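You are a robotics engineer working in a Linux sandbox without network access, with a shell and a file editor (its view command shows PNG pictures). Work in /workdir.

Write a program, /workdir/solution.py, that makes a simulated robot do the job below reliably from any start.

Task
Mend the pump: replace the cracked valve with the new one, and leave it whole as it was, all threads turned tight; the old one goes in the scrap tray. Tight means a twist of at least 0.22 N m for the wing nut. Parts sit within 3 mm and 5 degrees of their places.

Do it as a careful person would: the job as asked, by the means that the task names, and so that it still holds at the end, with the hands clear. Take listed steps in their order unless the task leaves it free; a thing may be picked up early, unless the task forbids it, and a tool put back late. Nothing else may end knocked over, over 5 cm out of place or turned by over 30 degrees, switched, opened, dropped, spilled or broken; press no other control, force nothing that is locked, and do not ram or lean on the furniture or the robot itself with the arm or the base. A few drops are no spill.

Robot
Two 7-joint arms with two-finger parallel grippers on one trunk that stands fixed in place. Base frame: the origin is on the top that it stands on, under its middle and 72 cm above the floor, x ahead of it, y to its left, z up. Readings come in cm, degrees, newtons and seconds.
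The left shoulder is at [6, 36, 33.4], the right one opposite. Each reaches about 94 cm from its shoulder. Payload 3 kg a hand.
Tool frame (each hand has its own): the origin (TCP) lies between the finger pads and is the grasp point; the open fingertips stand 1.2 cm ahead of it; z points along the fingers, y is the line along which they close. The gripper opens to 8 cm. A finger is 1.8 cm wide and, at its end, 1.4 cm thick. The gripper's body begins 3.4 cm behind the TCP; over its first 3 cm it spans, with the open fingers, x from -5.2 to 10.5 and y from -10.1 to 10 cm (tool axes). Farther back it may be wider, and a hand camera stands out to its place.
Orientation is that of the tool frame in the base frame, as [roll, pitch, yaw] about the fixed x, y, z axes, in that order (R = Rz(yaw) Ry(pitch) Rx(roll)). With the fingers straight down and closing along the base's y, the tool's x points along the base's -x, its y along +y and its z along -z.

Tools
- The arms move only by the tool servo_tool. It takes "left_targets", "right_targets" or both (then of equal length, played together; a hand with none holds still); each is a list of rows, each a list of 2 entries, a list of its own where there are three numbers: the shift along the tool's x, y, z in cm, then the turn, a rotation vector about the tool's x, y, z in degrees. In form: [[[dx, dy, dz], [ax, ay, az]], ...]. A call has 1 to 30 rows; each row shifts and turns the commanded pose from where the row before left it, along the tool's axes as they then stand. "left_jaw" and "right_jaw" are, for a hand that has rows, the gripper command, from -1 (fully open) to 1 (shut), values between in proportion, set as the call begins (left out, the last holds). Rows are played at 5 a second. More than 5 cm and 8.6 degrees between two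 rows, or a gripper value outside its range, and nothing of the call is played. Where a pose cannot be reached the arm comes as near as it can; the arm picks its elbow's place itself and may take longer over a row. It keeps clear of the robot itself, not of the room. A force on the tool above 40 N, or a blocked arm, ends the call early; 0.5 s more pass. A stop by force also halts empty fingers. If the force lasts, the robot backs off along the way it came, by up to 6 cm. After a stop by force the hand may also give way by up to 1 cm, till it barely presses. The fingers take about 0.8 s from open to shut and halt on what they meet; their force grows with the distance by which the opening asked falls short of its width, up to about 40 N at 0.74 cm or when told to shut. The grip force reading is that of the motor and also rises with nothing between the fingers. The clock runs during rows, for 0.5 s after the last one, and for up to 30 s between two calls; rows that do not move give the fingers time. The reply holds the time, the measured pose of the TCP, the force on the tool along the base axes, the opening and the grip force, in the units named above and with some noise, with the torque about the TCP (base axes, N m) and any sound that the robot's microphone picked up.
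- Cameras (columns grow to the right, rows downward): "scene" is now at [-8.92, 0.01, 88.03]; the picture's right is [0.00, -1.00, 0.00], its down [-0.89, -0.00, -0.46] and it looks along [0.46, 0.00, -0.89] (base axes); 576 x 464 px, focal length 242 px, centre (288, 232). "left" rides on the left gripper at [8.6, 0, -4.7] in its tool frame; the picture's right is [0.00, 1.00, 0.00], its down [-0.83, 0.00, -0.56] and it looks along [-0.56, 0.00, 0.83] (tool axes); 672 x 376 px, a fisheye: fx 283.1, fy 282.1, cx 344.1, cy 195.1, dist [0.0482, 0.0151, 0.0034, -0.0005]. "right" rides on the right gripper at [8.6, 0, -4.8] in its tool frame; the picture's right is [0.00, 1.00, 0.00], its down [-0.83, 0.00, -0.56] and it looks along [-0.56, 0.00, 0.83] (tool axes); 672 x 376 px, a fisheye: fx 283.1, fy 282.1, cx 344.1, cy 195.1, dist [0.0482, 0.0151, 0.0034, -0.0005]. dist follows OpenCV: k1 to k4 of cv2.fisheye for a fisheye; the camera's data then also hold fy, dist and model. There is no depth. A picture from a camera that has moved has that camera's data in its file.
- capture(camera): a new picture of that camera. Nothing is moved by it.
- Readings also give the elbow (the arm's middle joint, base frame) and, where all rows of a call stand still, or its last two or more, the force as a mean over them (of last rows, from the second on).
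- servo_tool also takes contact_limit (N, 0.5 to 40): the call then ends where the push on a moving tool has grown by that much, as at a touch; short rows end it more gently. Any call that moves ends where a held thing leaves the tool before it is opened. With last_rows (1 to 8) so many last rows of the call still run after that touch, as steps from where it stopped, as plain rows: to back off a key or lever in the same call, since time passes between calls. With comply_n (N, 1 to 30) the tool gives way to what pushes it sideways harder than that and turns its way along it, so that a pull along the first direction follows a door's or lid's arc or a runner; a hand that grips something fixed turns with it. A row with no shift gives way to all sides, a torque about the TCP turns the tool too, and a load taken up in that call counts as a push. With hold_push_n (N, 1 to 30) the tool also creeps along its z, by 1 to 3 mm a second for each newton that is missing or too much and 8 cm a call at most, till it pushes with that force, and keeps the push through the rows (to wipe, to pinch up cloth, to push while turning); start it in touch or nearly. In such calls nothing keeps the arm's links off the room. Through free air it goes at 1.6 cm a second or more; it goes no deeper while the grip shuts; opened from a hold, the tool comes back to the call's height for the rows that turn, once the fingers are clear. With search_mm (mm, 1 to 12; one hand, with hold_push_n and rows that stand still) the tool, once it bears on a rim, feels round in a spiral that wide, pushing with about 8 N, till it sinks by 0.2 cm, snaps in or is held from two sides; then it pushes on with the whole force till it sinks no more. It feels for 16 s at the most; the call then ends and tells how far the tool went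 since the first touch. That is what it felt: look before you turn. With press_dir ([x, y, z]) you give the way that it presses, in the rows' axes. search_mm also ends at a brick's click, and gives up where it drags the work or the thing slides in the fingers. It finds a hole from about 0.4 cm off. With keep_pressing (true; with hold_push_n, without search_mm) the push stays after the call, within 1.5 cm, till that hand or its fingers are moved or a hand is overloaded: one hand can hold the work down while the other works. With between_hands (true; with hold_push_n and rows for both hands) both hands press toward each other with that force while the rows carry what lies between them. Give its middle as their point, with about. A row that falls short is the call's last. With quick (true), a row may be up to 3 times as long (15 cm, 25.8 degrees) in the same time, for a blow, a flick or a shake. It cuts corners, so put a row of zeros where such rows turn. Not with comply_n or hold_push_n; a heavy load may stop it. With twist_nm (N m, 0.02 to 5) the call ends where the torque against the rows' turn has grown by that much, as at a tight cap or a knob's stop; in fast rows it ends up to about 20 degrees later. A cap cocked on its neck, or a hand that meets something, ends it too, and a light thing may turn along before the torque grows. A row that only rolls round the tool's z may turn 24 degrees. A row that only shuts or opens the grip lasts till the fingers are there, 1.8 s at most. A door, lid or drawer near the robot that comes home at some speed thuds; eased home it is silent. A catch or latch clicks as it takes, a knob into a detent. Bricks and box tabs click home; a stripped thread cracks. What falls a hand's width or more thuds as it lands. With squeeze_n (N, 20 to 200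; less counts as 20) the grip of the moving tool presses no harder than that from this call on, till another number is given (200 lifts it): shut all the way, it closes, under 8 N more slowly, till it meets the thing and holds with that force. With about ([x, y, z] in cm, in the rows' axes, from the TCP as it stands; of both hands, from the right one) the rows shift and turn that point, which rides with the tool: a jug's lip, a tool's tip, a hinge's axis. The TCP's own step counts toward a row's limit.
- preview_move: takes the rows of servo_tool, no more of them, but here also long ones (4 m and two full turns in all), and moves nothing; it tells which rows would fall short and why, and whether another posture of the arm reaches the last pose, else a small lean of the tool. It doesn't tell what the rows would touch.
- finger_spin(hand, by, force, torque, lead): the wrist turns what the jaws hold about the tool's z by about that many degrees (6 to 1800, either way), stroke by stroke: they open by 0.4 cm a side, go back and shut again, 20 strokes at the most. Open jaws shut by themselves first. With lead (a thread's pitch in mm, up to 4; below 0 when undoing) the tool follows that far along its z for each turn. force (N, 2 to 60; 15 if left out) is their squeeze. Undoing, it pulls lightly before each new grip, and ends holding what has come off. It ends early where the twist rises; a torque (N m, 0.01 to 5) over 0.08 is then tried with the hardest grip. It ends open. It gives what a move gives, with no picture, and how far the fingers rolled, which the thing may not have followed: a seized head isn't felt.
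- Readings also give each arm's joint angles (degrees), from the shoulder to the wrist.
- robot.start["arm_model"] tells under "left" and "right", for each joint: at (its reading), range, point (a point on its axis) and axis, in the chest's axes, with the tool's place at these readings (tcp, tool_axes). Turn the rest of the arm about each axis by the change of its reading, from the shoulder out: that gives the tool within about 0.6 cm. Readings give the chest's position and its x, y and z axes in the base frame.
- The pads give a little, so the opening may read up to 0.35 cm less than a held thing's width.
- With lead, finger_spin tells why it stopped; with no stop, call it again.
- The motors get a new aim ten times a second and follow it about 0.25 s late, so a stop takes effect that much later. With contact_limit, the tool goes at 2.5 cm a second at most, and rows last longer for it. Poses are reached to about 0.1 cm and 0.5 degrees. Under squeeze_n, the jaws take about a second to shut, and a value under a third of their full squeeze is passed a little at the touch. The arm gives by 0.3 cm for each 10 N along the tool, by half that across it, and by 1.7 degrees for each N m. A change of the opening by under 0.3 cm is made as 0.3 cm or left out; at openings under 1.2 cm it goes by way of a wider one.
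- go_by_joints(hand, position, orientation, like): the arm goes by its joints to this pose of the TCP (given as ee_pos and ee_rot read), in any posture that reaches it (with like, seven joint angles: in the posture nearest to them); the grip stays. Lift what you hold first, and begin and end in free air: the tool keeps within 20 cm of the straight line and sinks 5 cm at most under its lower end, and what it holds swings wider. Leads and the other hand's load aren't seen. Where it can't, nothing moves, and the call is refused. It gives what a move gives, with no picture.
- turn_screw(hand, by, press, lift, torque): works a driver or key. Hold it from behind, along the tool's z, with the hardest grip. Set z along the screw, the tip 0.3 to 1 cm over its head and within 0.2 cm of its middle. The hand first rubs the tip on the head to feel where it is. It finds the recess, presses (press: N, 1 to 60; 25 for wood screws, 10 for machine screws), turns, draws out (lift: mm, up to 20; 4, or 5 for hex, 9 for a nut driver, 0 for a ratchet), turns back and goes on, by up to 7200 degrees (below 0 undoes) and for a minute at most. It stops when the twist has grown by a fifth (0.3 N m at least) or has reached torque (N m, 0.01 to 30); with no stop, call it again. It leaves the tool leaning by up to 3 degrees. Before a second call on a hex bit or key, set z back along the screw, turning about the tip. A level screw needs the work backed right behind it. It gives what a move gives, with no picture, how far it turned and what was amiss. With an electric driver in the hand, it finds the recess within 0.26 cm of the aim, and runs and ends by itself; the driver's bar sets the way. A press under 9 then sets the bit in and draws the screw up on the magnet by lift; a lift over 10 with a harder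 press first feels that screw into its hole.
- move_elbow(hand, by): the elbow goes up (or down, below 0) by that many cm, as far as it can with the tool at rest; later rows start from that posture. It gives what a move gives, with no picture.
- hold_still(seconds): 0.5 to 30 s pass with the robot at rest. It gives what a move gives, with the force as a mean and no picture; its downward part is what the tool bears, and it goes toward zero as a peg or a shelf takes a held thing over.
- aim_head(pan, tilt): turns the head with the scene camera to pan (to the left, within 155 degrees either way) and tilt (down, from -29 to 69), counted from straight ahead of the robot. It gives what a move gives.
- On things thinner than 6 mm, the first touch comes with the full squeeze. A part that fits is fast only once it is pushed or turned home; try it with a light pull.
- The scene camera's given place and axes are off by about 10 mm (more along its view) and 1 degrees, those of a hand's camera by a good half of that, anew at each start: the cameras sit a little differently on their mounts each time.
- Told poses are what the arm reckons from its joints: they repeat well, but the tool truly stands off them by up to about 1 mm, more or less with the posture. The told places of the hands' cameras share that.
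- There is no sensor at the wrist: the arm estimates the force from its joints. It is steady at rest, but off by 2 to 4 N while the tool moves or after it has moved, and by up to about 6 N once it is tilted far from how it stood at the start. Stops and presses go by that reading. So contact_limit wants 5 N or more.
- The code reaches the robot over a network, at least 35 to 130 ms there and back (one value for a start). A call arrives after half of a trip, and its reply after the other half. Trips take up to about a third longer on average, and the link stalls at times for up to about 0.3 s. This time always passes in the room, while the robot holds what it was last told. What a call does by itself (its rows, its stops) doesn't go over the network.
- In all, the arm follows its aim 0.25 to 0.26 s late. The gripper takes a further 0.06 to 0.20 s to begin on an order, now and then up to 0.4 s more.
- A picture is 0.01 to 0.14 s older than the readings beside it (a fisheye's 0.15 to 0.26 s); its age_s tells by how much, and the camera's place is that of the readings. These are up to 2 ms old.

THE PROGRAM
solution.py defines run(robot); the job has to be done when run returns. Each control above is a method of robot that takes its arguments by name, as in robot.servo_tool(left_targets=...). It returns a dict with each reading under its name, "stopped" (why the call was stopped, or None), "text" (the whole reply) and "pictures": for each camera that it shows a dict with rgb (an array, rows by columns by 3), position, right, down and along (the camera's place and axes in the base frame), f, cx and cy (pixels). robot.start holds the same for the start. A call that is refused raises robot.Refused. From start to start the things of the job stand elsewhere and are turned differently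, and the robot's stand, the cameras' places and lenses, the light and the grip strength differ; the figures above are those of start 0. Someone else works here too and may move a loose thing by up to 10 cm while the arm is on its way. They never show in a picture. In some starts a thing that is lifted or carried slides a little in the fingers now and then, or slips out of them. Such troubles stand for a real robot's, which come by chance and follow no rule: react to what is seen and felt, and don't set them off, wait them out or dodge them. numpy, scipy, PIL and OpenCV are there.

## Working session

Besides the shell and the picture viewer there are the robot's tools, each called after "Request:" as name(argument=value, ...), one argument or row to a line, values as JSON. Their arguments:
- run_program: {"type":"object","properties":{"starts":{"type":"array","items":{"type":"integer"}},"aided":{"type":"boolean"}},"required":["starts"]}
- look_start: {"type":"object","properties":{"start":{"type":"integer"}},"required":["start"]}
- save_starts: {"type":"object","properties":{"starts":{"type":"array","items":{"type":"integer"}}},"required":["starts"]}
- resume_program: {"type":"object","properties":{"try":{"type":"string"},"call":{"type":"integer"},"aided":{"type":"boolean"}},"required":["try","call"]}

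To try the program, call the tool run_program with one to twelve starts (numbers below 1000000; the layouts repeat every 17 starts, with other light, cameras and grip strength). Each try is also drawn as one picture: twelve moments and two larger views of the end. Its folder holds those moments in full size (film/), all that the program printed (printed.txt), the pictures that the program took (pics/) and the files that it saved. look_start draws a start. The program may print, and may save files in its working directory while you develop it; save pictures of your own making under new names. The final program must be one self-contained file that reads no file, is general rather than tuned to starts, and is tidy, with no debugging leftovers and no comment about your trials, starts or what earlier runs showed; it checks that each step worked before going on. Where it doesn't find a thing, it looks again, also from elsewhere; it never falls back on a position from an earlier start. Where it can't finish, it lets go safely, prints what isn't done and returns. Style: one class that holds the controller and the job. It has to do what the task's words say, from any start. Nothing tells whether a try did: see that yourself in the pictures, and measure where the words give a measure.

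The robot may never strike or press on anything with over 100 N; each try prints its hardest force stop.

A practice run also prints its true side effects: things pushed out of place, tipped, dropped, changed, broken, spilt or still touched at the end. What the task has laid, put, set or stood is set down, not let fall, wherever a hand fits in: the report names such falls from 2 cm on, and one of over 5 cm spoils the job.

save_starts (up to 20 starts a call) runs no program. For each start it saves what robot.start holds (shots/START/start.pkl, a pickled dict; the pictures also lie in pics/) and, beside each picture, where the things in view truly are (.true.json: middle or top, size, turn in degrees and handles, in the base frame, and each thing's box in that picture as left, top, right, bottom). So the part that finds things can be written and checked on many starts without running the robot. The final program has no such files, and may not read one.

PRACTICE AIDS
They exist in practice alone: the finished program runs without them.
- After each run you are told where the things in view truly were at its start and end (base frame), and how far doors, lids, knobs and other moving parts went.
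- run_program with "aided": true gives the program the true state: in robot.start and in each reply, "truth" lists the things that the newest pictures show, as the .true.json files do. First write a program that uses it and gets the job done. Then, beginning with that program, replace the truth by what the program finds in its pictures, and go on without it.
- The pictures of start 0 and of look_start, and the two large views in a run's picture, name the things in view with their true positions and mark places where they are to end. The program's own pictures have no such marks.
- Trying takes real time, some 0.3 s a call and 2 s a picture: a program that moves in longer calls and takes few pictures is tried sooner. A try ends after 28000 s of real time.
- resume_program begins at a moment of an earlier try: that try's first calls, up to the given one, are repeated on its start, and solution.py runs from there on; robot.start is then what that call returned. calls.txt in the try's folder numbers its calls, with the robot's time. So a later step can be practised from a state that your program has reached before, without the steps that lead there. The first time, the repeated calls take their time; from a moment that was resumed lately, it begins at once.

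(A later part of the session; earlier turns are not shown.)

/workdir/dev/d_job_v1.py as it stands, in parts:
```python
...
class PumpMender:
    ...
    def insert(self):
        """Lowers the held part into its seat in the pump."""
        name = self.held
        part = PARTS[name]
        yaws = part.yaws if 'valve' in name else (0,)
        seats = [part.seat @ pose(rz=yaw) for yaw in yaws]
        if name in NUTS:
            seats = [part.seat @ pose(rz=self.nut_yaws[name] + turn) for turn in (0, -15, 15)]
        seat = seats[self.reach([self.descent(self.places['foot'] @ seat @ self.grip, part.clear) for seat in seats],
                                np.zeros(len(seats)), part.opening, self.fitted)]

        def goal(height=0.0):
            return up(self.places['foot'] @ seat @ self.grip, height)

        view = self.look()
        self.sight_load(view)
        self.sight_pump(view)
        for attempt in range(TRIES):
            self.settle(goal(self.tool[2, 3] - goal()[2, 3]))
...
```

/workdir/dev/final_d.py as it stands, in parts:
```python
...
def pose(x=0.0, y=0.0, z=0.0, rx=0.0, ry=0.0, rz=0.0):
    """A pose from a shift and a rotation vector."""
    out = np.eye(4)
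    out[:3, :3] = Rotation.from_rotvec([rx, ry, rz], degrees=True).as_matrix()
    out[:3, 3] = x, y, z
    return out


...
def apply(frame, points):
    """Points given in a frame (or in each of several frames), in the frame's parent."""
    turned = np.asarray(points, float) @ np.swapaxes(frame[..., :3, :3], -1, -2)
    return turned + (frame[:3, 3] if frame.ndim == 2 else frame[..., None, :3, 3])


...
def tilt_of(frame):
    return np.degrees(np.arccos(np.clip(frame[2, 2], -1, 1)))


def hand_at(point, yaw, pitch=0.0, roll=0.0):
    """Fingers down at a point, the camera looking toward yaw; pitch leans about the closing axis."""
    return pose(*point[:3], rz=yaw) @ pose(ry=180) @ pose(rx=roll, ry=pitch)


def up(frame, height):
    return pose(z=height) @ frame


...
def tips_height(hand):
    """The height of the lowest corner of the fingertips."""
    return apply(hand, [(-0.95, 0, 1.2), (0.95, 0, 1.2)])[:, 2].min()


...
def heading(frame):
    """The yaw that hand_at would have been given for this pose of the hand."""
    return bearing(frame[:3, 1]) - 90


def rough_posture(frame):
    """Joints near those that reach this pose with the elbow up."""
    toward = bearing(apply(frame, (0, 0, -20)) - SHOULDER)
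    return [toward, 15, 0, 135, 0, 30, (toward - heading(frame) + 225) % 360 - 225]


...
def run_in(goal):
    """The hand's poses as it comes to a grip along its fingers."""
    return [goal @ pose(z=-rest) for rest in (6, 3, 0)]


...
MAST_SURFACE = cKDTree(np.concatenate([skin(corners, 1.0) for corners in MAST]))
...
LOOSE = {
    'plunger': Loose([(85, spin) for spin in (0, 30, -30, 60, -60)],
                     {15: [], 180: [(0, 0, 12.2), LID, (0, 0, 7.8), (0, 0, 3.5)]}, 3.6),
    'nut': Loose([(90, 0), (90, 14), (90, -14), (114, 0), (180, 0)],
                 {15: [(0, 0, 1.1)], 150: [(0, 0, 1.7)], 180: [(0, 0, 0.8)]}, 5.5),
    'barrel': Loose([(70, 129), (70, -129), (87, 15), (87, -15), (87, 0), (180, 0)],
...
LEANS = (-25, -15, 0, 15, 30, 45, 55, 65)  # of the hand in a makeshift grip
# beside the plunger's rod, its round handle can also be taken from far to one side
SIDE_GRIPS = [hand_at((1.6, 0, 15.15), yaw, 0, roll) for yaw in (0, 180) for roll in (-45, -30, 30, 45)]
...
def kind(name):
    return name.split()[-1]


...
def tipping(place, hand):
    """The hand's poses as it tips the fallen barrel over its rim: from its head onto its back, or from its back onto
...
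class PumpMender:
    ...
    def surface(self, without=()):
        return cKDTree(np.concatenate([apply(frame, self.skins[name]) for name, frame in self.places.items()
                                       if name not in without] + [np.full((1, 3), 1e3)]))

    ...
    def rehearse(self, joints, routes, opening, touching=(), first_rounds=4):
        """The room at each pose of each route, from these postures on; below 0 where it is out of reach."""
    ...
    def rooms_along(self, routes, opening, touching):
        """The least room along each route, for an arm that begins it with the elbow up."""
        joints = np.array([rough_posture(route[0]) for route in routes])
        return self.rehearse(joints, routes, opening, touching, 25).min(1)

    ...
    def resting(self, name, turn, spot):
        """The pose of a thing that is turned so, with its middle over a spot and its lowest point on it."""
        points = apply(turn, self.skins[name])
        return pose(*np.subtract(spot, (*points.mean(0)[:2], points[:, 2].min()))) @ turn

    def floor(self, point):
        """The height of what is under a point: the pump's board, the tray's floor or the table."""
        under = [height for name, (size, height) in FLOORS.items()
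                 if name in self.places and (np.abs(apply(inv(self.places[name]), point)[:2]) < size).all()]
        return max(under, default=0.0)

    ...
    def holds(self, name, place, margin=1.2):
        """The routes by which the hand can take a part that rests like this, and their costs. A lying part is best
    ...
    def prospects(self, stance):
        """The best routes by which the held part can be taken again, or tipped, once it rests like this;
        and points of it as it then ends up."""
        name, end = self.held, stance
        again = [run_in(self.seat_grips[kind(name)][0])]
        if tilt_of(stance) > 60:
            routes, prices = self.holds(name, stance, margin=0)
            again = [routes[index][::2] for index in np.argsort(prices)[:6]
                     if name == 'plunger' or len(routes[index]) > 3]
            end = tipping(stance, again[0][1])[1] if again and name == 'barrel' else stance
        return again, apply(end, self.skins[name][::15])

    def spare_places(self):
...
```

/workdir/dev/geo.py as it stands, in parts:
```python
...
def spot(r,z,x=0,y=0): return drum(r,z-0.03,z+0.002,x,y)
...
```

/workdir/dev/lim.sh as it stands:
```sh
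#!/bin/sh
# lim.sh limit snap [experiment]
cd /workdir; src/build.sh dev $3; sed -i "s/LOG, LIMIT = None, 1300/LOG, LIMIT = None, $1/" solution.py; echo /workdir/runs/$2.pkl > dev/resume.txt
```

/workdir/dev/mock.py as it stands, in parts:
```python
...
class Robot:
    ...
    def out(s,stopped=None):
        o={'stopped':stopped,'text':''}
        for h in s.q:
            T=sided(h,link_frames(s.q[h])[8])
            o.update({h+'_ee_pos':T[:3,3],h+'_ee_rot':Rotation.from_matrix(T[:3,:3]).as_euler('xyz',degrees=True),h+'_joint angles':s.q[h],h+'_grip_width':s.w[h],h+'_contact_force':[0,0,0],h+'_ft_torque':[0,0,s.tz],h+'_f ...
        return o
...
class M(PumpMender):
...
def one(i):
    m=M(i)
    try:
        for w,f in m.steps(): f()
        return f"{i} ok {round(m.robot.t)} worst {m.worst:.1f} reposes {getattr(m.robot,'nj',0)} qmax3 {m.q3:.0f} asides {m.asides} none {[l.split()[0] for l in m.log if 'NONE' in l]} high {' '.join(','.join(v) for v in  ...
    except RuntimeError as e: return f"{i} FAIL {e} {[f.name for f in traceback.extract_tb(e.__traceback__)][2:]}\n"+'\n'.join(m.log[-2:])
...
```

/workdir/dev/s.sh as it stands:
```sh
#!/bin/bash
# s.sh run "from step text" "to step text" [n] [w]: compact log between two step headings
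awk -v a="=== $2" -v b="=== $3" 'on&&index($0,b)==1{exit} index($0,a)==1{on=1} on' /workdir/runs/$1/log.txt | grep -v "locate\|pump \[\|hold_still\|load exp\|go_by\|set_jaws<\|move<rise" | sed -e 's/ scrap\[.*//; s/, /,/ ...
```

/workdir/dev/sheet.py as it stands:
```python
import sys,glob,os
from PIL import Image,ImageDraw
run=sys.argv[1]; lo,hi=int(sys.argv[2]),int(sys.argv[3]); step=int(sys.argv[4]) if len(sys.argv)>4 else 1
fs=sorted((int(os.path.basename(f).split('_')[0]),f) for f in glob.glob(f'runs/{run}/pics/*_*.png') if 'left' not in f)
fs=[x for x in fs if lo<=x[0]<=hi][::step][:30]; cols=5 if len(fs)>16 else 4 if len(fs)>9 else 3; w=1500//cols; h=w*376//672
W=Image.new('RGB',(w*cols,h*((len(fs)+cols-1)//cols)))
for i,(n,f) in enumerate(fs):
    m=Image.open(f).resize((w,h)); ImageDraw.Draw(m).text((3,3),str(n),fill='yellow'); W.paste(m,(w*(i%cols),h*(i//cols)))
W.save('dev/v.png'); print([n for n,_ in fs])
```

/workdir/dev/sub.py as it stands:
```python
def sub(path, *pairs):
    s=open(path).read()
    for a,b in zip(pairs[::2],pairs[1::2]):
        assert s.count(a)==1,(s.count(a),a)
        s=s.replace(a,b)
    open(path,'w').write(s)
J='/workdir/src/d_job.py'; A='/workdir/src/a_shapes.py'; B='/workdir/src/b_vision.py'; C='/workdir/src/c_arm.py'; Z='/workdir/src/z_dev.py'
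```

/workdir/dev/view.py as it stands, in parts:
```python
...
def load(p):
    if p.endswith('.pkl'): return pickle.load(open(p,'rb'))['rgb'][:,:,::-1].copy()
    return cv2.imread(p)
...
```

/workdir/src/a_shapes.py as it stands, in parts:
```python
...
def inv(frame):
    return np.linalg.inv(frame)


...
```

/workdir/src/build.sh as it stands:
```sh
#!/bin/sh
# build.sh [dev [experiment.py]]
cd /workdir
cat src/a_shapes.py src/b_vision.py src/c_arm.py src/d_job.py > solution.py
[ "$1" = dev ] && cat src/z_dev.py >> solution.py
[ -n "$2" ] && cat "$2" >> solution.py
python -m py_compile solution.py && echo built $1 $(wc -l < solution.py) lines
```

```bash
cd /workdir; grep -n "^def one" dev/mock.py; cat > dev/t16b.py <<'EOF'
import sys
exec(open('/workdir/dev/mock.py').read().split("def one(i)")[0])
v=pickle.load(open('/workdir/runs/058_start220/view_259.pkl','rb'))
m=M(220%17); m.__dict__.update(v['state']); m.state['left_joint angles']=v['ql']; m.state['right_joint angles']=v['q']
name='far nut'; m.places.pop(name); tree=m.surface(); rng=np.random.default_rng(0)
def cell(a):
    x,y=a; spot=np.array((x,y,0.)); spot[2]=m.floor(spot)
    P=m.resting(name,pose(rz=(x*37+y*53)%360)@pose(rx=90),spot)
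    pts=apply(P,m.skins[name]); 
    if tree.query(pts[pts[:,2]>spot[2]+.6])[0].min()<.4 or MAST_SURFACE.query(pts)[0].min()<.4 or np.hypot(x-4,y-36)<9: return '    .    '
    m.places[name]=P; routes,_=m.holds(name,P); r0=m.rooms_along(routes,5.5,[name,'table']).max()
    if r0>=-.3: return '    ok   '
    c=apply(P,(0,0,1.7)); R=[]
    for w in product(range(0,360,10),(-25,-15,0,15,30,45),(-35,-18,0,18,35)):
        h=hand_at(c,*w)@pose(z=-.4); h=up(h,max(m.floor(h[:3,3])-tips_height(h),0)); R.append(run_in(h))
    r1=m.rooms_along(R,4,[name,'table']).max()
    return f'{r0:4.1f}/{r1:4.1f}'
from multiprocessing import Pool
xs=range(30,-1,-3); ys=range(33,-1,-3)
with Pool(2) as p: out=p.map(cell,list(product(xs,ys)),1)
print('   '+' '.join(f'{y:9d}' for y in ys))
for i,x in enumerate(xs): print(f'{x:2d} '+' '.join(out[i*len(ys):(i+1)*len(ys)]))
EOF
time OMP_NUM_THREADS=1 python dev/t16b.py; grep -h -A3 "nut slipped" runs/*/log.txt >/dev/null; for f in runs/*/log.txt; do awk -v f=$f '/!!! .*nut slipped/{w=1} w&&/sight (near|far) nut \[/{print f, $0; w=0}' $f; done | cut -c1-110
```

```text
86:def one(i):
          33        30        27        24        21        18        15        12         9         6         3         0
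30 -2.4/-1.7 -2.5/-1.2 -1.6/-1.1 -1.1/-0.8 -0.9/ 0.9     ok        ok        ok        ok        ok        ok        ok   
27 -2.9/-2.5 -2.4/-1.3 -1.4/-1.3 -1.1/-0.5     ok        ok        ok        ok        ok        ok        ok        ok   
24     .         .         .         .         .         ok        ok        ok        ok        ok        ok        ok   
21     .     -1.2/-1.2     .     -1.0/-0.9 -0.9/-0.5 -0.4/ 0.3     ok        ok        ok        ok        ok        ok   
18 -1.0/-1.0 -1.1/-1.1 -1.0/-1.0     .         .         .         .         .         .         .         ok        ok   
15 -2.0/-1.2 -1.6/-0.3 -1.1/-0.7 -1.0/ 0.4 -1.2/-0.6     .         .         .     -0.5/-0.5     ok        ok        ok   
12     .     -3.2/-2.6 -1.3/-1.3 -2.0/-1.4     .         .         .         .         .         ok    -0.4/-0.1     ok   
 9     .         .     -2.9/-2.6 -2.5/-2.3     .         .         .         .         .     -0.6/-0.8 -0.6/-0.6 -1.0/ 0.1
 6     .         .     -3.3/-3.3     .         .         .         .         .         .         .         .         .    
 3     .         .     -4.0/-3.0 -2.4/-1.4 -1.9/-1.8 -2.1/-1.3 -1.9/-1.2 -1.5/-1.1 -1.6/-1.3     .         .         .    
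 0     .         .     -2.2/-2.2 -2.2/-2.0 -0.8/-0.9 -1.0/-0.1 -1.0/-1.4 -0.6/-0.7 -1.4/-0.7     .         .         .    
runs/019_start110/log.txt       sight near nut [30.4   1.63  0.86] yaw -165 tilt 90 upset
runs/019_start110/log.txt       sight near nut [34.42 -0.43  0.  ] yaw 121 tilt 0 
runs/019_start110/log.txt       sight far nut [37.55  7.61  0.  ] yaw 117 tilt 0 
runs/019_start115/log.txt       sight near nut [14.64  2.2   0.88] yaw -32 tilt 92 upset
runs/022_start120/log.txt       sight near nut [22.91  5.86  0.  ] yaw 163 tilt 0 
runs/022_start120/log.txt       sight far nut [18.9  13.56  0.86] yaw -146 tilt 90 upset
runs/022_start121/log.txt       sight near nut [19.03  8.36  0.  ] yaw 89 tilt 0 
runs/022_start121/log.txt       sight far nut [28.86 12.98  0.  ] yaw 89 tilt 0 
runs/022_start122/log.txt       sight near nut [27.12  3.99  0.  ] yaw 161 tilt 0 
runs/022_start122/log.txt       sight far nut [27.61  9.21  0.  ] yaw 83 tilt 0 
runs/022_start124/log.txt       sight near nut [ 40.45 -10.75   0.  ] yaw 93 tilt 0 
runs/022_start124/log.txt       sight far nut [36.57 -6.23  0.  ] yaw 80 tilt 0 
runs/022_start125/log.txt       sight near nut [28.28  4.29  1.24] yaw -149 tilt 115 upset
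runs/022_start125/log.txt       sight near nut [27.64 12.85  1.22] yaw -162 tilt 115 upset
runs/022_start125/log.txt       sight near nut [33.9  -0.4   1.21] yaw -23 tilt 115 upset
runs/022_start125/log.txt       sight far nut [31.47  4.33  0.  ] yaw 83 tilt 0 
runs/022_start127/log.txt       sight near nut [21.93  6.33  0.  ] yaw 83 tilt 0 
runs/022_start127/log.txt       sight far nut [32.08  3.6   0.  ] yaw 79 tilt 0 
runs/022_start128/log.txt       sight near nut [ 22.91 -16.92   2.35] yaw 82 tilt 180 upset
runs/022_start128/log.txt       sight far nut [33.13  0.62  0.  ] yaw 61 tilt 0 
runs/022_start129/log.txt       sight near nut [30.77  2.11  0.  ] yaw 83 tilt 0 
runs/022_start129/log.txt       sight far nut [30.62  7.51  0.  ] yaw 84 tilt 0 
runs/022_start130/log.txt       sight near nut [ 26.97 -11.1    1.22] yaw -157 tilt 114 upset
runs/022_start130/log.txt       sight near nut [26.74 -9.92  1.22] yaw -166 tilt 115 upset
runs/022_start130/log.txt       sight far nut [31.66  0.21  0.  ] yaw 164 tilt 0 
runs/022_start131/log.txt       sight near nut [34.36 21.61  1.23] yaw 135 tilt 115 upset
runs/022_start131/log.txt       sight far nut [26.77 18.51  0.  ] yaw 130 tilt 0 
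runs/023_start132/log.txt       sight far nut [31.72 15.23  0.  ] yaw 143 tilt 0 
runs/023_start132/log.txt       sight far nut [32.57 14.21  0.  ] yaw 140 tilt 0 
runs/023_start133/log.txt       sight near nut [25.78  4.86  0.  ] yaw 81 tilt 0 
runs/023_start133/log.txt       sight far nut [24.75 16.9   1.23] yaw -49 tilt 114 upset
runs/023_start135/log.txt       sight near nut [17.21  7.67  1.74] yaw 94 tilt 0 
runs/023_start135/log.txt       sight near nut [19.41  7.15  0.  ] yaw 96 tilt 0 
runs/023_start135/log.txt       sight far nut [28.93 -6.93  0.  ] yaw 81 tilt 0 
runs/023_start135/log.txt       sight far nut [30.54 -2.52  0.  ] yaw 80 tilt 0 
runs/023_start135/log.txt       sight near nut [20.76  7.36  0.  ] yaw 164 tilt 0 
runs/023_start135/log.txt       sight near nut [25.32  7.93  0.  ] yaw 162 tilt 0 
runs/023_start139/log.txt       sight near nut [33.97 -0.11  0.  ] yaw 87 tilt 0 
runs/023_start139/log.txt       sight far nut [33.4  -5.55  0.  ] yaw 108 tilt 0 
runs/023_start140/log.txt       sight near nut [18.5   0.55  0.  ] yaw 85 tilt 0 
runs/023_start140/log.txt       sight near nut [20.53  1.24  0.84] yaw -56 tilt 89 upset
runs/023_start141/log.txt       sight far nut [47.75  6.34  1.23] yaw -97 tilt 114 upset
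runs/023_start141/log.txt       sight far nut [39.85 -5.43  2.35] yaw -153 tilt 178 upset
runs/023_start141/log.txt       sight near nut [34.   -0.05  0.  ] yaw 81 tilt 0 
runs/023_start141/log.txt       sight near nut [33.96 -0.1   0.  ] yaw 79 tilt 0 
runs/023_start142/log.txt       sight near nut [33.61 -0.23  0.  ] yaw 88 tilt 0 
runs/023_start143/log.txt       sight near nut [26.18  4.43  0.  ] yaw 87 tilt 0 
runs/023_start143/log.txt       sight far nut [30.96 12.13  0.  ] yaw 81 tilt 0 
runs/024_start142/log.txt       sight near nut [29.59  2.76  0.  ] yaw 78 tilt 0 
runs/025_start145/log.txt       sight near nut [37.97  3.51  1.23] yaw 157 tilt 115 upset
runs/025_start145/log.txt       sight near nut [36.53  5.16  0.  ] yaw 100 tilt 0 
runs/025_start146/log.txt       sight near nut [34.1   1.87  0.  ] yaw 98 tilt 0 
runs/028_start102/log.txt       sight far nut [36.71 -2.31  0.  ] yaw 69 tilt 0 
runs/028_start132/log.txt       sight far nut [29.53 17.85  0.  ] yaw -177 tilt 0 
runs/028_start132/log.txt       sight near nut [31.95  1.9   1.19] yaw -78 tilt 114 upset
runs/028_start151/log.txt       sight far nut [34.27 12.92  0.  ] yaw 150 tilt 0 
runs/029_start146/log.txt       sight near nut [35.08  3.35  0.  ] yaw 80 tilt 0 
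runs/029_start155/log.txt       sight far nut [35.22 10.84  0.  ] yaw 114 tilt 0 
runs/029_start161/log.txt       sight far nut [22.6  17.11  0.  ] yaw 142 tilt 0 
runs/029_start164/log.txt       sight far nut [40.87  0.98  0.75] yaw -13 tilt 90 upset
runs/029_start164/log.txt       sight near nut [43.56  5.32  0.83] yaw -59 tilt 91 upset
runs/043_start172/log.txt       sight far nut [29.67 14.19  0.87] yaw 76 tilt 92 upset
runs/056_start218/log.txt       sight near nut [40.32  8.14  1.22] yaw 93 tilt 115 upset
runs/058_start220/log.txt       sight near nut [35.66  4.47  0.  ] yaw 103 tilt 0 
runs/058_start220/log.txt       sight far nut [20.13 22.31  0.85] yaw 136 tilt 91 upset
real	0m48.255s
user	1m31.971s
sys	0m2.157s
```

```bash
cd /workdir; sed -n 238,258p runs/057_start220/calls.txt | tr '\n' ';'; echo; grep "^===" runs/058_start220/log.txt | head -12; python - <<'EOF'
import json,pickle,numpy as np
np.set_printoptions(precision=1,suppress=True)
print(json.load(open('/workdir/runs/057_start220/pics/254_right.json')).keys())
print(json.load(open('/workdir/runs/057_start220/pics/254_right.json'))['position'])
import glob
for f in sorted(glob.glob('/workdir/runs/058_start220/snap_*.pkl'),key=lambda f:int(f.split('_')[-1][:-4])):
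    s=pickle.load(open(f,'rb'))
    if s['what']=='put in the barrel': print(f,{k:T[:3,3] for k,T in s['places'].items()},s['released'].keys(),s['fitted'])
EOF
```

```text
238 381.4 s servo_tool;239 382.7 s servo_tool;240 383.8 s servo_tool;241 384.9 s servo_tool;242 386.0 s hold_still;243 386.0 s capture;244 392.1 s preview_move;245 393.6 s servo_tool;246 393.7 s preview_move;247 394.7 s hold_still;248 394.8 s capture;249 399.1 s servo_tool;250 400.8 s servo_tool;251 402.6 s servo_tool;252 403.6 s servo_tool;253 410.8 s preview_move;254 414.0 s servo_tool;255 414.1 s preview_move;256 415.8 s servo_tool;257 417.6 s servo_tool;258 418.9 s servo_tool;
=== find the things (snap_0) t=0.0 cpu=1
=== take out the plunger (snap_18) t=20.7 cpu=6
=== take out the near nut (snap_39) t=53.4 cpu=9
=== take out the near nut (snap_76) t=116.8 cpu=13
=== take out the far nut (snap_98) t=142.5 cpu=20
=== take out the barrel (snap_140) t=208.5 cpu=24
=== scrap the old valve (snap_161) t=238.2 cpu=28
=== put in the new valve (snap_185) t=271.2 cpu=32
=== put in the barrel (snap_215) t=308.8 cpu=38
=== put in the far nut (snap_240) t=344.1 cpu=46
=== put in the far nut (snap_255) t=363.8 cpu=48
=== put in the far nut (snap_277) t=398.1 cpu=59
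dict_keys(['position', 'right', 'down', 'along', 'f', 'cx', 'cy', 'fy', 'dist', 'model', 'age_s'])
[36.88, -2.62, 29.43]
/workdir/runs/058_start220/snap_215.pkl {'board': array([12., 15., -0.]), 'foot': array([12., 15., -0.]), 'leaflet': array([31.8, 42.3,  0. ]), 'tray': array([  3.9, -20.8,   0. ]), 'plunger': array([ 42., -30.,   0.]), 'near nut': array([34.1,  2. ,  0. ]), 'far nut': array([33.9, -6. ,  0. ]), 'barrel': array([42.5, -9.2,  0. ]), 'old valve': array([  4.4, -20.3,   0.4]), 'new valve': array([12.1, 15. ,  5. ])} dict_keys([]) ['board', 'foot', 'new valve']
```

```bash
cd /workdir; paste <(grep capture runs/057_start220/calls.txt | cut -d' ' -f1,2) <(ls runs/057_start220/pics | grep png | grep -v '^000' | sort -n) | sed -n 36,56p; sed -n 208,222p runs/057_start220/calls.txt | tr '\n' ';'
```

```text
248 394.8	287_right.png
261 421.4	301_right.png
266 430.8	306_right.png
284 467.8	326_right.png
289 476.8	331_right.png
308 514.9	351_right.png
313 523.7	357_right.png
323 542.6	367_right.png
328 553.9	373_right.png
338 574.4	383_right.png
344 582.4	390_right.png
351 595.3	397_right.png
364 612.3	411_right.png
367 616.8	414_right.png
376 627.0	423_right.png
380 633.0	427_right.png
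385 640.3	432_right.png
390 650.1	438_right.png
399 659.9	447_right.png
405 666.8	453_right.png
410 672.8	458_right.png
208 300.9 s preview_move;209 302.0 s hold_still;210 302.0 s capture;211 304.1 s servo_tool;212 305.8 s servo_tool;213 307.5 s servo_tool;214 308.4 s servo_tool;215 309.0 s preview_move;216 311.0 s servo_tool;217 311.8 s servo_tool;218 312.8 s hold_still;219 312.9 s capture;220 318.7 s preview_move;221 320.5 s servo_tool;222 320.6 s preview_move;
```

```bash
cd /workdir; python - <<'EOF'
import pickle,json,numpy as np
exec(open('/workdir/src/a_shapes.py').read())
s=pickle.load(open('/workdir/runs/058_start220/snap_215.pkl','rb'))
j=json.load(open('/workdir/runs/057_start220/pics/254_right.json'))
cam=pose(*j['position']); cam[:3,:3]=np.transpose([j['right'],j['down'],j['along']])
mount=pose(8.6,0,-4.8); mount[:3,:3]=np.transpose([(0,1,0),(-.83,0,-.56),(-.56,0,.83)])
tool=cam@inv(mount); print(tool[:3,3])
s['places'].pop('barrel'); s['released']={'barrel':pose(*tool[:2,3],tool[2,3]-12.9)}; s['upset']={'barrel'}; s['slipped']={'barrel'}; s['n']=217
s['trail']=[tool]
pickle.dump(s,open('/workdir/runs/057_start220/snap_217.pkl','wb'))
EOF
dev/lim.sh 700 057_start220/snap_217
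```

```text
[31.8543591   4.35723192 24.65375062]
built dev 1738 lines
```

Request:
resume_program(
  try="runs/057_start220",
  call=217,
  aided=true,
)

```text
start 220: the program ran to its end; ended at 701 s after 224 calls; force stops 0; side effects: gp nut is still touched; picture: runs/059_start220/film.png
truly, at the start (base frame, cm): new valve middle [16.7, -3.5, 1.1], turned -153.0 degrees; pump barrel middle [8.9, 15.0, 12.6], turned -90.0 degrees; pump plunger middle [12.0, 15.0, 17.9], turned -90.0 degrees; wing nut middle [12.0, 21.4, 20.1], turned -90.0 degrees; wing nut middle [12.0, 8.6, 20.1], turned -90.0 degrees; scrap top [4.0, -21.0, 0.4], turned 0.0 degrees; leaflet middle [32.0, 42.5, 13.3], turned -89.0 degrees
truly, at the end (base frame, cm): new valve middle [12.1, 15.0, 6.1], turned -90.0 degrees; pump barrel middle [8.9, 15.0, 12.7], turned -90.0 degrees; pump plunger middle [42.2, -30.2, 8.1], turned -100.0 degrees; wing nut middle [12.0, 21.4, 20.1], turned 138.0 degrees; wing nut middle [12.0, 8.6, 20.1], turned 94.0 degrees; cracked valve middle [4.4, -20.7, 1.5], turned -130.0 degrees; scrap top [4.0, -21.0, 0.4], turned 0.0 degrees; leaflet middle [32.0, 42.5, 13.3], turned -89.0 degrees
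CRASH KeyError('out of time')
```

```bash
cd /workdir; cp dev/final_d.py solution.py; K=barrel dev/s.sh 059_start220 "put in the barrel" "put in the far" 60 160
```

```text
=== put in the barrel (snap_217) t=311.8 cpu=1
 view_219 barrel[28.9,-8.9,3.1]/-39/70
 sight barrel NONE upset
#221 319.6 outlooks 6 {jaw1.0} p[36.57,-2.12,21.99] r[-179.7,-0.1,-54.1] F[-0.2,-0.4,-0.2] Tz0.05 w0.0 
 reach [36.55 -2.12 22. ] yaw 126 lean [-0. 0.] room 4.0 of 9
 view_224 barrel[28.9,-8.9,3.1]/-39/70
 sight barrel [33.33 -2.28 2.37] yaw 141 tilt 70 upset
#226 356.4 pick 21 {jaw-1.0} p[32.88,-3.81,9.75] r[179.8,14.9,74.3] F[-1.2,-0.6,0.3] Tz0.21 w8.0 
 reach [32.45 -5.34 3.96] yaw 254 lean [ -0. -15.] room 0.3 of 22
 view_229 barrel[28.9,-8.9,3.1]/-39/70
 sight barrel [33.3 -2.56 2.32] yaw 141 tilt 70 upset
#230 361.6 move<settle<take 1 p[32.91,-4.11,9.82] r[-179.7,15.0,74.3] F[-1.4,0.5,-1.9] Tz0.11 w8.0 
#231 362.6 move<take<pick 2 p[32.65,-4.89,6.82] r[179.8,14.9,74.2] F[-0.4,0.9,0.3] Tz0.18 w8.0 
#232 364.3 take<pick<bring 4 {lim12} p[32.47,-5.66,3.91] r[179.8,14.9,74.2] F[-0.5,2.4,-0.6] Tz0.28 w8.0 
#233 366.0 take<pick<bring 1 {jaw1.0} p[32.48,-5.68,3.93] r[-179.7,15.2,74.7] F[-2.1,-0.2,1.4] Tz0.32 w4.96 
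#236 376.6 reach 21 p[29.45,-12.55,8.46] r[178.5,16.7,-29.8] F[1.2,-0.2,3.5] Tz0.23 w4.9 
 reach [ 29.26 -12.52 4.07] yaw 150 lean [ -0.43 -15.18] room 2.9 of 1692
#238 378.7 set_down<put_aside<insert 4 {lim15} p[29.41,-12.47,5.16] r[-178.5,14.4,-29.2] F[1.9,-0.5,3.0] Tz0.0 w4.94 
#239 380.0 set_down<put_aside<insert 5 {lim6} p[29.45,-12.4,5.02] r[-178.5,15.0,-28.9] F[-0.7,0.9,0.6] Tz0.1 w4.94 STOP stopped in row 4 : the force on the tool
#241 382.3 move<let_go<set_down 3 p[30.64,-13.36,10.63] r[-179.0,14.9,-29.6] F[-1.6,0.1,-0.5] Tz-0.09 w6.73 
 view_243 barrel[27.4,-9.1,3.1]/-144/70
 sight barrel [ 32.55 -14.87 2.36] yaw 37 tilt 70 upset
#245 392.9 pick 15 {jaw-1.0} p[18.01,-6.56,11.28] r[-179.5,-45.3,-30.3] F[-1.1,1.2,0.8] Tz0.06 w8.0 
 reach [21.8 -8.67 7.03] yaw 150 lean [-0. 45.] room 1.0 of 22
 view_252 barrel[27.4,-9.1,3.1]/-144/70
 sight barrel [ 32.68 -15. 2.28] yaw 36 tilt 70 upset
#253 403.3 move<settle<take 1 p[18.21,-6.56,11.43] r[-179.6,-45.1,-30.8] F[-1.0,-0.4,-1.2] Tz0.08 w8.0 
#254 404.2 move<take<pick 2 p[20.18,-7.64,9.2] r[179.8,-45.4,-30.3] F[-0.9,0.4,0.0] Tz0.08 w8.0 
#255 406.0 take<pick<bring 4 {lim12} p[21.99,-8.77,6.98] r[179.9,-44.7,-29.9] F[0.1,-0.5,-0.3] Tz0.07 w8.0 
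#256 407.6 take<pick<bring 1 {jaw1.0} p[21.97,-8.76,6.98] r[180.0,-44.7,-30.0] F[-0.9,-0.1,-0.5] Tz0.05 w6.18 
#259 418.5 reach 17 p[41.88,-3.53,17.39] r[-179.3,24.8,-57.3] F[-1.6,-0.5,-7.9] Tz-0.02 w6.18 
 reach [41.88 -3.62 13.26] yaw 122 lean [ 0.3 -25.03] room 2.5 of 1998
 view_265 barrel[42.9,-0.5,11.4]/160/1
 load moved in hand by [-0.01 0.06 -0.01 0.26 -0.6 -0.16]
#266 426.6 set_down<put_aside<insert 4 {lim15} p[41.85,-3.53,14.21] r[179.7,24.4,-58.2] F[-3.8,2.0,-8.1] Tz0.01 w6.18 
#267 428.2 set_down<put_aside<insert 5 {lim6} p[42.04,-3.65,13.27] r[-179.8,24.5,-57.6] F[-0.8,3.0,-5.1] Tz0.09 w6.18 
#269 430.5 move<let_go<set_down 3 p[43.29,-5.84,18.71] r[-179.8,24.5,-57.6] F[-3.6,1.9,0.1] Tz-0.08 w7.98 
 view_271 barrel[43.1,-0.7,7.3]/160/0
 sight barrel [41.92 -3.56 0. ] yaw -20 tilt 0 
#273 439.7 pick 7 {jaw-1.0} p[41.95,-3.54,18.95] r[-179.6,0.1,-62.1] F[-2.3,1.2,-0.4] Tz0.02 w7.98 
 reach [41.92 -3.56 12.9 ] yaw 118 lean [0. 0.] room 1.2 of 88
 view_276 barrel[43.1,-0.7,7.3]/160/0
 sight barrel [41.99 -3.59 0. ] yaw -20 tilt 0 
#277 442.9 move<take<pick 2 p[41.98,-3.53,15.85] r[179.8,-0.1,-62.1] F[-1.7,1.8,0.8] Tz0.2 w7.98 
#278 444.6 take<pick<bring 3 {lim12} p[41.98,-3.64,12.84] r[179.7,-0.1,-62.1] F[-0.7,0.2,-0.2] Tz0.19 w7.98 
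#279 446.2 take<pick<bring 1 {jaw1.0} p[42.02,-3.62,12.87] r[179.7,0.0,-62.1] F[0.2,0.2,-0.2] Tz0.16 w6.12 
#282 451.9 insert 17 p[12.04,14.97,35.23] r[179.7,-0.3,47.4] F[-1.3,2.5,-5.8] Tz0.08 w6.12 
 reach [12.06 15. 18.27] yaw 228 lean [-0.3 0.01] room 2.5 of 1
 view_287 barrel[9.0,15.1,29.6]/-90/0
 load moved in hand by [ 0.01 -0.01 0.07 -0.16 0. -0.19]
#288 458.9 move<lower<insert 7 p[12.01,15.02,21.63] r[180.0,0.0,47.4] F[-0.4,0.9,-6.1] Tz0.13 w6.12 
 view_290 barrel[8.9,15.1,16.0]/-90/0
 load moved in hand by [ 0.02 0.02 -0.01 -0.17 0.02 0.1 ]
#291 462.1 move<settle<lower 1 p[12.15,15.01,21.21] r[180.0,0.0,47.4] F[0.0,1.8,-6.8] Tz0.11 w6.12 
#292 462.9 move<settle<lower 1 p[12.01,15.0,21.22] r[180.0,0.0,47.4] F[-0.3,1.8,-7.2] Tz0.07 w6.12 
#293 465.8 lower<insert<bring 12 {lim7} p[12.03,14.94,18.28] r[179.9,0.0,47.4] F[-1.8,1.7,-3.7] Tz0.15 w6.12 
 view_295 barrel[8.9,15.0,12.7]/-90/0
 load moved in hand by [-0.01 -0.05 -0.04 0.36 -0.27 0.08]
#297 471.7 move<let_go<lower 9 p[11.96,14.96,35.19] r[179.9,0.0,47.4] F[-1.5,1.0,-0.8] Tz0.03 w7.92 
 view_299 barrel[8.9,15.0,12.7]/-90/0
```

```bash
cd /workdir; sed -n 229,243p runs/057_start220/calls.txt | tr '\n' ';'; python - <<'EOF'
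import pickle,json,numpy as np
exec(open('/workdir/src/a_shapes.py').read())
s=pickle.load(open('/workdir/runs/058_start220/snap_215.pkl','rb'))
j=json.load(open('/workdir/runs/057_start220/pics/281_right.json'))
cam=pose(*j['position']); cam[:3,:3]=np.transpose([j['right'],j['down'],j['along']])
mount=pose(8.6,0,-4.8); mount[:3,:3]=np.transpose([(0,1,0),(-.83,0,-.56),(-.56,0,.83)])
tool=cam@inv(mount); print(tool[:3,3])
s['places'].pop('barrel'); s['released']={'barrel':pose(*tool[:2,3],0)}; s['upset']={'barrel'}; s['slipped']=set(); s['n']=241
s['trail']=[tool]
pickle.dump(s,open('/workdir/runs/057_start220/snap_241.pkl','wb'))
EOF
dev/lim.sh 600 057_start220/snap_241
```

```text
229 358.4 s capture;230 362.8 s servo_tool;231 363.7 s servo_tool;232 365.5 s servo_tool;233 367.1 s servo_tool;234 368.1 s servo_tool;235 374.8 s preview_move;236 379.5 s servo_tool;237 379.6 s preview_move;238 381.4 s servo_tool;239 382.7 s servo_tool;240 383.8 s servo_tool;241 384.9 s servo_tool;242 386.0 s hold_still;243 386.0 s capture;[42.56159102  7.77662344 10.72378055]
built dev 1738 lines
```

Request:
resume_program(
  try="runs/057_start220",
  call=241,
  aided=true,
)

```text
start 220: the program ran to its end; ended at 604 s after 126 calls; force stops 0; side effects: none; picture: runs/060_start220/film.png
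truly, at the start (base frame, cm): new valve middle [16.7, -3.5, 1.1], turned -153.0 degrees; pump barrel middle [8.9, 15.0, 12.6], turned -90.0 degrees; pump plunger middle [12.0, 15.0, 17.9], turned -90.0 degrees; wing nut middle [12.0, 21.4, 20.1], turned -90.0 degrees; wing nut middle [12.0, 8.6, 20.1], turned -90.0 degrees; scrap top [4.0, -21.0, 0.4], turned 0.0 degrees; leaflet middle [32.0, 42.5, 13.3], turned -89.0 degrees
truly, at the end (base frame, cm): new valve middle [12.1, 15.0, 6.1], turned -89.0 degrees; pump barrel middle [8.9, 15.0, 12.7], turned -90.0 degrees; wing nut middle [12.0, 21.4, 20.4], turned -137.0 degrees; cracked valve middle [4.4, -20.7, 1.5], turned -130.0 degrees; scrap top [4.0, -21.0, 0.4], turned 0.0 degrees; leaflet middle [32.0, 42.5, 13.3], turned -89.0 degrees
Trying to put in the barrel: something is in the way of the barrel
CRASH KeyError('out of time')
```

```bash
cd /workdir; cp dev/final_d.py solution.py; K=barrel dev/s.sh 060_start220 "put in the barrel" "put in the far" 200 160 | grep -v "settle\|move<take\|move<lower" | head -70
```

```text
=== put in the barrel (snap_241) t=384.9 cpu=1
 view_243 barrel[39.7,11.9,3.1]/-143/70
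 sight barrel [44.94 6.11 2.26] yaw 36 tilt 69 upset
#245 393.5 pick 4 {jaw-1.0} p[43.6,6.95,9.69] r[179.9,14.8,-29.9] F[-2.6,3.0,-1.7] Tz0.13 w8.0 
 reach [42.18 7.67 3.88] yaw 150 lean [ 0. -15.] room 0.2 of 22
 view_248 barrel[39.7,11.9,3.1]/-143/70
 sight barrel [44.84 6.15 2.36] yaw 37 tilt 70 upset
#251 401.4 take<pick<bring 4 {lim12} p[42.09,7.65,3.94] r[-179.9,15.2,-29.2] F[-0.6,0.5,-1.2] Tz0.07 w8.0 
#252 403.0 take<pick<bring 1 {jaw1.0} p[42.11,7.69,3.89] r[179.8,15.1,-29.3] F[-1.8,-1.6,0.9] Tz0.11 w4.96 
#255 416.0 reach 30 p[38.6,7.48,15.08] r[178.0,14.4,150.5] F[-0.2,0.1,-5.5] Tz-0.1 w4.9 
#256 416.9 reach 2 p[38.57,7.83,8.44] r[177.7,15.7,150.3] F[-3.8,1.1,2.9] Tz0.21 w4.9 
 reach [38.67 7.57 4. ] yaw 331 lean [ -1.04 -15.08] room 2.4 of 1692
#260 420.8 set_down<put_aside<insert 4 {lim15} p[38.5,7.85,8.31] r[177.8,16.1,150.1] F[-1.9,1.2,-4.1] Tz-0.03 w4.9 STOP stopped in row 2 : the force on the tool
!!! RuntimeError('something is in the way of the barrel') ['bring:1577','insert:1412','put_aside:1360','set_down:1289']
#261 421.5 back_off<<module><_run_code 1 p[38.58,7.88,8.39] r[177.8,15.7,150.3] F[0.1,1.0,-4.9] Tz0.01 w4.9 
=== put in the barrel (snap_261) t=421.5 cpu=15
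#263 432.9 reach 30 p[30.38,-14.53,15.36] r[179.1,14.7,-29.9] F[-1.2,0.6,-7.6] Tz0.0 w4.9 
#264 433.8 reach 2 p[30.46,-14.62,8.24] r[178.0,16.2,-30.2] F[1.4,-0.9,3.1] Tz0.25 w4.9 
 reach [ 30.33 -14.57 4. ] yaw 151 lean [ -1.04 -15.08] room 3.5 of 1674
#266 435.8 set_down<put_aside<insert 4 {lim15} p[30.58,-14.61,5.1] r[-179.2,14.7,-29.6] F[1.6,-0.2,4.4] Tz0.0 w4.94 
#267 436.9 set_down<put_aside<insert 5 {lim6} p[30.54,-14.6,5.13] r[-178.5,15.1,-29.3] F[-1.9,2.0,-1.1] Tz-0.08 w4.92 STOP stopped in row 3 : the force on the t
#269 439.6 move<let_go<set_down 4 p[31.72,-15.49,10.83] r[-178.9,14.8,-29.3] F[-3.7,2.6,-1.9] Tz-0.05 w6.71 
 view_271 barrel[28.9,-11.3,3.1]/-143/70
 sight barrel [ 34.13 -16.98 2.36] yaw 38 tilt 70 upset
#273 450.1 pick 14 {jaw-1.0} p[19.6,-8.94,11.26] r[179.6,-45.2,-28.6] F[-1.9,0.8,-0.8] Tz0.03 w8.0 
 reach [ 23.25 -11. 7.04] yaw 151 lean [-0. 45.] room 1.0 of 22
 view_279 barrel[28.9,-11.3,3.1]/-143/70
 sight barrel [ 34.26 -17.11 2.28] yaw 37 tilt 70 upset
#281 462.2 take<pick<bring 3 {lim12} p[23.39,-11.17,7.09] r[-179.9,-44.7,-29.1] F[0.5,2.3,-0.5] Tz-0.09 w8.0 
#282 464.0 take<pick<bring 1 {jaw1.0} p[23.44,-11.16,7.1] r[-179.8,-44.8,-29.2] F[-1.2,1.2,1.2] Tz-0.13 w6.18 
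#285 474.2 reach 16 p[40.94,-2.63,17.43] r[-179.3,24.3,-57.8] F[-1.4,2.8,-8.9] Tz-0.06 w6.18 
 reach [40.94 -2.72 13.25] yaw 122 lean [ -0.03 -24.86] room 3.4 of 2016
 view_288 barrel[41.9,0.4,11.4]/160/1
 load moved in hand by [-0.04 0.08 -0. 0.01 -0.43 -0.19]
#289 478.6 set_down<put_aside<insert 4 {lim15} p[41.01,-2.79,14.13] r[-180.0,24.5,-58.1] F[-2.7,1.1,-7.3] Tz0.02 w6.18 
#290 479.9 set_down<put_aside<insert 4 {lim6} p[41.05,-2.67,13.28] r[179.9,24.4,-58.1] F[-2.2,0.1,-7.6] Tz0.03 w6.18 
#292 482.2 move<let_go<set_down 3 p[42.35,-4.8,18.72] r[179.9,24.4,-58.2] F[-3.7,1.3,-2.9] Tz-0.16 w7.98 
 view_294 barrel[42.0,0.3,7.3]/160/0
 sight barrel [40.89 -2.48 0. ] yaw -20 tilt 0 
#296 491.2 pick 7 {jaw-1.0} p[40.89,-2.44,18.94] r[180.0,-0.2,-62.4] F[0.5,-0.6,0.6] Tz0.07 w7.98 
 reach [40.89 -2.48 12.9 ] yaw 118 lean [0. 0.] room 1.2 of 88
 view_299 barrel[42.0,0.3,7.3]/160/0
 sight barrel [40.96 -2.56 0. ] yaw -20 tilt 0 
#301 495.9 take<pick<bring 3 {lim12} p[40.92,-2.61,12.96] r[180.0,-0.2,-62.4] F[-3.0,2.8,1.2] Tz0.11 w7.98 
#302 497.5 take<pick<bring 1 {jaw1.0} p[40.94,-2.6,12.98] r[179.8,0.0,-62.4] F[0.5,2.6,0.1] Tz0.07 w6.13 
#305 503.6 insert 19 p[11.98,14.93,35.3] r[179.9,-0.5,47.4] F[-1.8,0.1,-6.8] Tz0.02 w6.12 
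 reach [12.05 15. 18.38] yaw 228 lean [-0.2 0.01] room 2.5 of 1
 view_310 barrel[8.9,15.0,29.6]/-90/1
 load moved in hand by [-0.01 -0.02 0.01 -0.15 -0.06 0.02]
 view_313 barrel[8.8,15.0,16.0]/-89/0
 load moved in hand by [-0.02 -0. 0.02 -0.03 -0.01 0.09]
#316 517.4 lower<insert<bring 12 {lim7} p[12.06,14.98,18.42] r[-179.7,0.0,47.2] F[-1.0,2.7,-6.8] Tz0.12 w6.12 
 view_318 barrel[8.9,15.0,12.7]/-90/0
 load moved in hand by [-0.01 0.05 0.01 0.03 -0.06 -0.61]
#320 523.6 move<let_go<lower 9 p[12.1,14.95,35.35] r[-179.7,0.0,47.2] F[-2.9,1.0,-2.1] Tz-0.05 w7.92 
 view_322 barrel[8.9,15.0,12.7]/-90/0
 seat barrel [ 0.02 -0. 0. 0.04 0.06 0.25]
```

```bash
cd /workdir; cmp solution.py dev/final_d.py && echo final in place; python - <<'EOF'
exec(open('/workdir/dev/sub.py').read())
sub(J,
"""        name, end = self.held, stance
        again = [run_in(self.seat_grips[kind(name)][0])]
        if tilt_of(stance) > 60:
            routes, prices = self.holds(name, stance, margin=0)
            again = [routes[index][::2] for index in np.argsort(prices)[:6]
                     if name == 'plunger' or len(routes[index]) > 3]
            end = tipping(stance, again[0][1])[1] if again and name == 'barrel' else stance
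        return again, apply(end, self.skins[name][::15])
""",
"""        name = self.held
        again = [run_in(self.seat_grips[kind(name)][0])]
        if tilt_of(stance) > 60:
            routes, prices = self.holds(name, stance, margin=0)
            again = [routes[index][::2] for index in np.argsort(prices)[:6]
                     if name == 'plunger' or name == 'barrel' and prices[index] < LAID_DOWN]
        is_tipped = again and len(again[0]) > 3
        return again, apply(tipping(stance, again[0][1])[1] if is_tipped else stance, self.skins[name][::15])
""",
"""# beside the plunger's rod""","""LAID_DOWN = 30  # a makeshift grip costs more than this if it does not let the part be stood up
# beside the plunger's rod""")
EOF
cat > dev/t16c.py <<'EOF'
exec(open('/workdir/dev/mock.py').read().split("def one(i)")[0])
v=pickle.load(open('/workdir/runs/058_start220/view_259.pkl','rb'))
m=M(220%17); m.__dict__.update(v['state']); m.state['left_joint angles']=v['ql']; m.state['right_joint angles']=v['q']
for rest in LOOSE['barrel'].rests:
    st=m.resting('barrel',pose(rx=rest[0])@pose(rz=rest[1]),(0,0,0)); r,c=m.holds('barrel',st,0); i=np.argsort(c)[:8]
    print(rest,[(round(float(c[k]),1),len(r[k])) for k in i])
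name='far nut'; P=m.places[name]; routes,costs=m.holds(name,P)
r=m.rooms_along(routes,5.5,[name,'table']); all_=dict(m.places)
for k in np.argsort(-r)[:3]:
    R=[up(routes[k][0],h) for h in (18,12,6)]+routes[k]
    print(round(heading(R[-1])),m.rehearse(np.array([rough_posture(R[0])]),[R],5.5,[name,'table'],25)[0])
    for o in ('leaflet','barrel','foot','board'):
        m.places={n:T for n,T in all_.items() if n!=o}; print('   without',o,m.rehearse(np.array([rough_posture(R[0])]),[R],5.5,[name,'table'],25)[0])
    m.places=all_
EOF
OMP_NUM_THREADS=1 python dev/t16c.py
```

```text
final in place
(70, 129) [(12.0, 3), (12.0, 3), (12.0, 3), (12.5, 3), (12.5, 3), (12.5, 3), (12.8, 3), (12.9, 3)]
(70, -129) [(12.0, 3), (12.0, 3), (12.0, 3), (12.5, 3), (12.5, 3), (12.5, 3), (12.8, 3), (12.9, 3)]
(87, 15) [(3.1, 15), (3.1, 15), (3.1, 15), (3.1, 15), (3.1, 15), (3.1, 15), (3.1, 15), (3.1, 15)]
(87, -15) [(3.1, 15), (3.1, 15), (3.1, 15), (3.1, 15), (3.1, 15), (3.1, 15), (3.1, 15), (3.1, 15)]
(87, 0) [(3.1, 15), (3.1, 15), (3.1, 15), (3.1, 15), (3.1, 15), (3.1, 15), (3.1, 15), (3.1, 15)]
(180, 0) [(1.5, 15), (1.5, 15), (1.5, 15), (1.5, 15), (1.5, 15), (1.5, 15), (3.0, 15), (3.0, 15)]
-164 [ 2.2 -0.7 -1.9 -1.1 -1.  -0.9]
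   without leaflet [ 2.7  3.8  4.   4.   2.5 -0.3]
   without barrel [ 2.2 -0.7 -1.9 -1.1 -1.  -0.9]
   without foot [ 2.2 -0.7 -1.9 -1.1 -1.  -0.9]
   without board [ 2.2 -0.7 -1.9 -1.1 -1.  -0.9]
-179 [ 1.9 -1.1 -1.5 -0.9 -1.2 -0.9]
   without leaflet [ 4.   4.   4.   4.   2.6 -0.2]
   without barrel [ 1.9 -1.1 -1.5 -0.9 -1.2 -0.9]
   without foot [ 1.9 -1.1 -1.5 -0.9 -1.2 -0.9]
   without board [ 1.9 -1.1 -1.5 -0.9 -1.2 -0.9]
-149 [ 1.   0.3 -2.5 -0.9 -1.  -1.5]
   without leaflet [ 1.   1.9  3.5  3.6  2.3 -0.5]
   without barrel [ 1.   0.3 -2.5 -0.9 -1.  -1.5]
   without foot [ 1.   0.3 -2.5 -0.9 -1.  -1.5]
   without board [ 1.   0.3 -2.5 -0.9 -1.  -1.5]
```

```bash
cd /workdir; cat > dev/t16d.py <<'EOF'
exec(open('/workdir/dev/mock.py').read().split("def one(i)")[0])
v=pickle.load(open('/workdir/runs/058_start220/view_259.pkl','rb'))
m=M(220%17); m.__dict__.update(v['state']); m.state['left_joint angles']=v['ql']; m.state['right_joint angles']=v['q']
name='far nut'; P=m.places[name]; c=apply(P,(0,0,1.7)); all_=dict(m.places)
ways=list(product(range(0,360,5),range(-25,50,5),(-10,0,10),(-.6,0,.6)))
R=[]
for *w,dx in ways:
    h=hand_at(c,*w)@pose(x=dx,z=-.4); h=up(h,max(-tips_height(h),0)); R.append(run_in(h)[::2])
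def go(o):
    m.places={n:T for n,T in all_.items() if n!=o}
    r=m.rooms_along(R,3.5,[name,'table']); i=np.argsort(-r)[:4]
    return o,[(round(float(r[k]),1),ways[k]) for k in i]
from multiprocessing import Pool
with Pool(2) as p:
    for x in p.map(go,['','barrel','board','leaflet']): print(x)
EOF
time OMP_NUM_THREADS=1 python dev/t16d.py; python dev/sheet.py 058_start220 0 900 1 >/dev/null; ls runs/058_start220/pics | grep png | sort -n | sed -n 42,56p | tr '\n' ' '
```

```text
('', [(-0.9, (195, -20, -10, -0.6)), (-0.9, (180, -15, -10, 0)), (-0.9, (175, -15, 0, 0)), (-0.9, (175, -20, 10, -0.6))])
('barrel', [(-0.4, (160, -10, 10, -0.6)), (-0.4, (345, -10, 0, 0)), (-0.5, (350, -10, 0, 0)), (-0.5, (165, -5, 10, 0.6))])
('board', [(-0.9, (195, -20, -10, -0.6)), (-0.9, (180, -15, -10, 0)), (-0.9, (175, -15, 0, 0)), (-0.9, (175, -20, 10, -0.6))])
('leaflet', [(2.6, (345, 20, 10, -0.6)), (2.6, (350, 20, 10, -0.6)), (2.5, (340, 20, 10, -0.6)), (2.3, (355, 25, 10, -0.6))])
295_right.png 297_right.png 299_right.png 321_right.png 331_right.png 337_right.png 340_right.png 361_right.png 370_right.png 376_right.png 379_right.png 399_right.png 406_right.png 414_right.png 417_right.png 
real	0m18.780s
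user	0m33.008s
sys	0m0.940s
```

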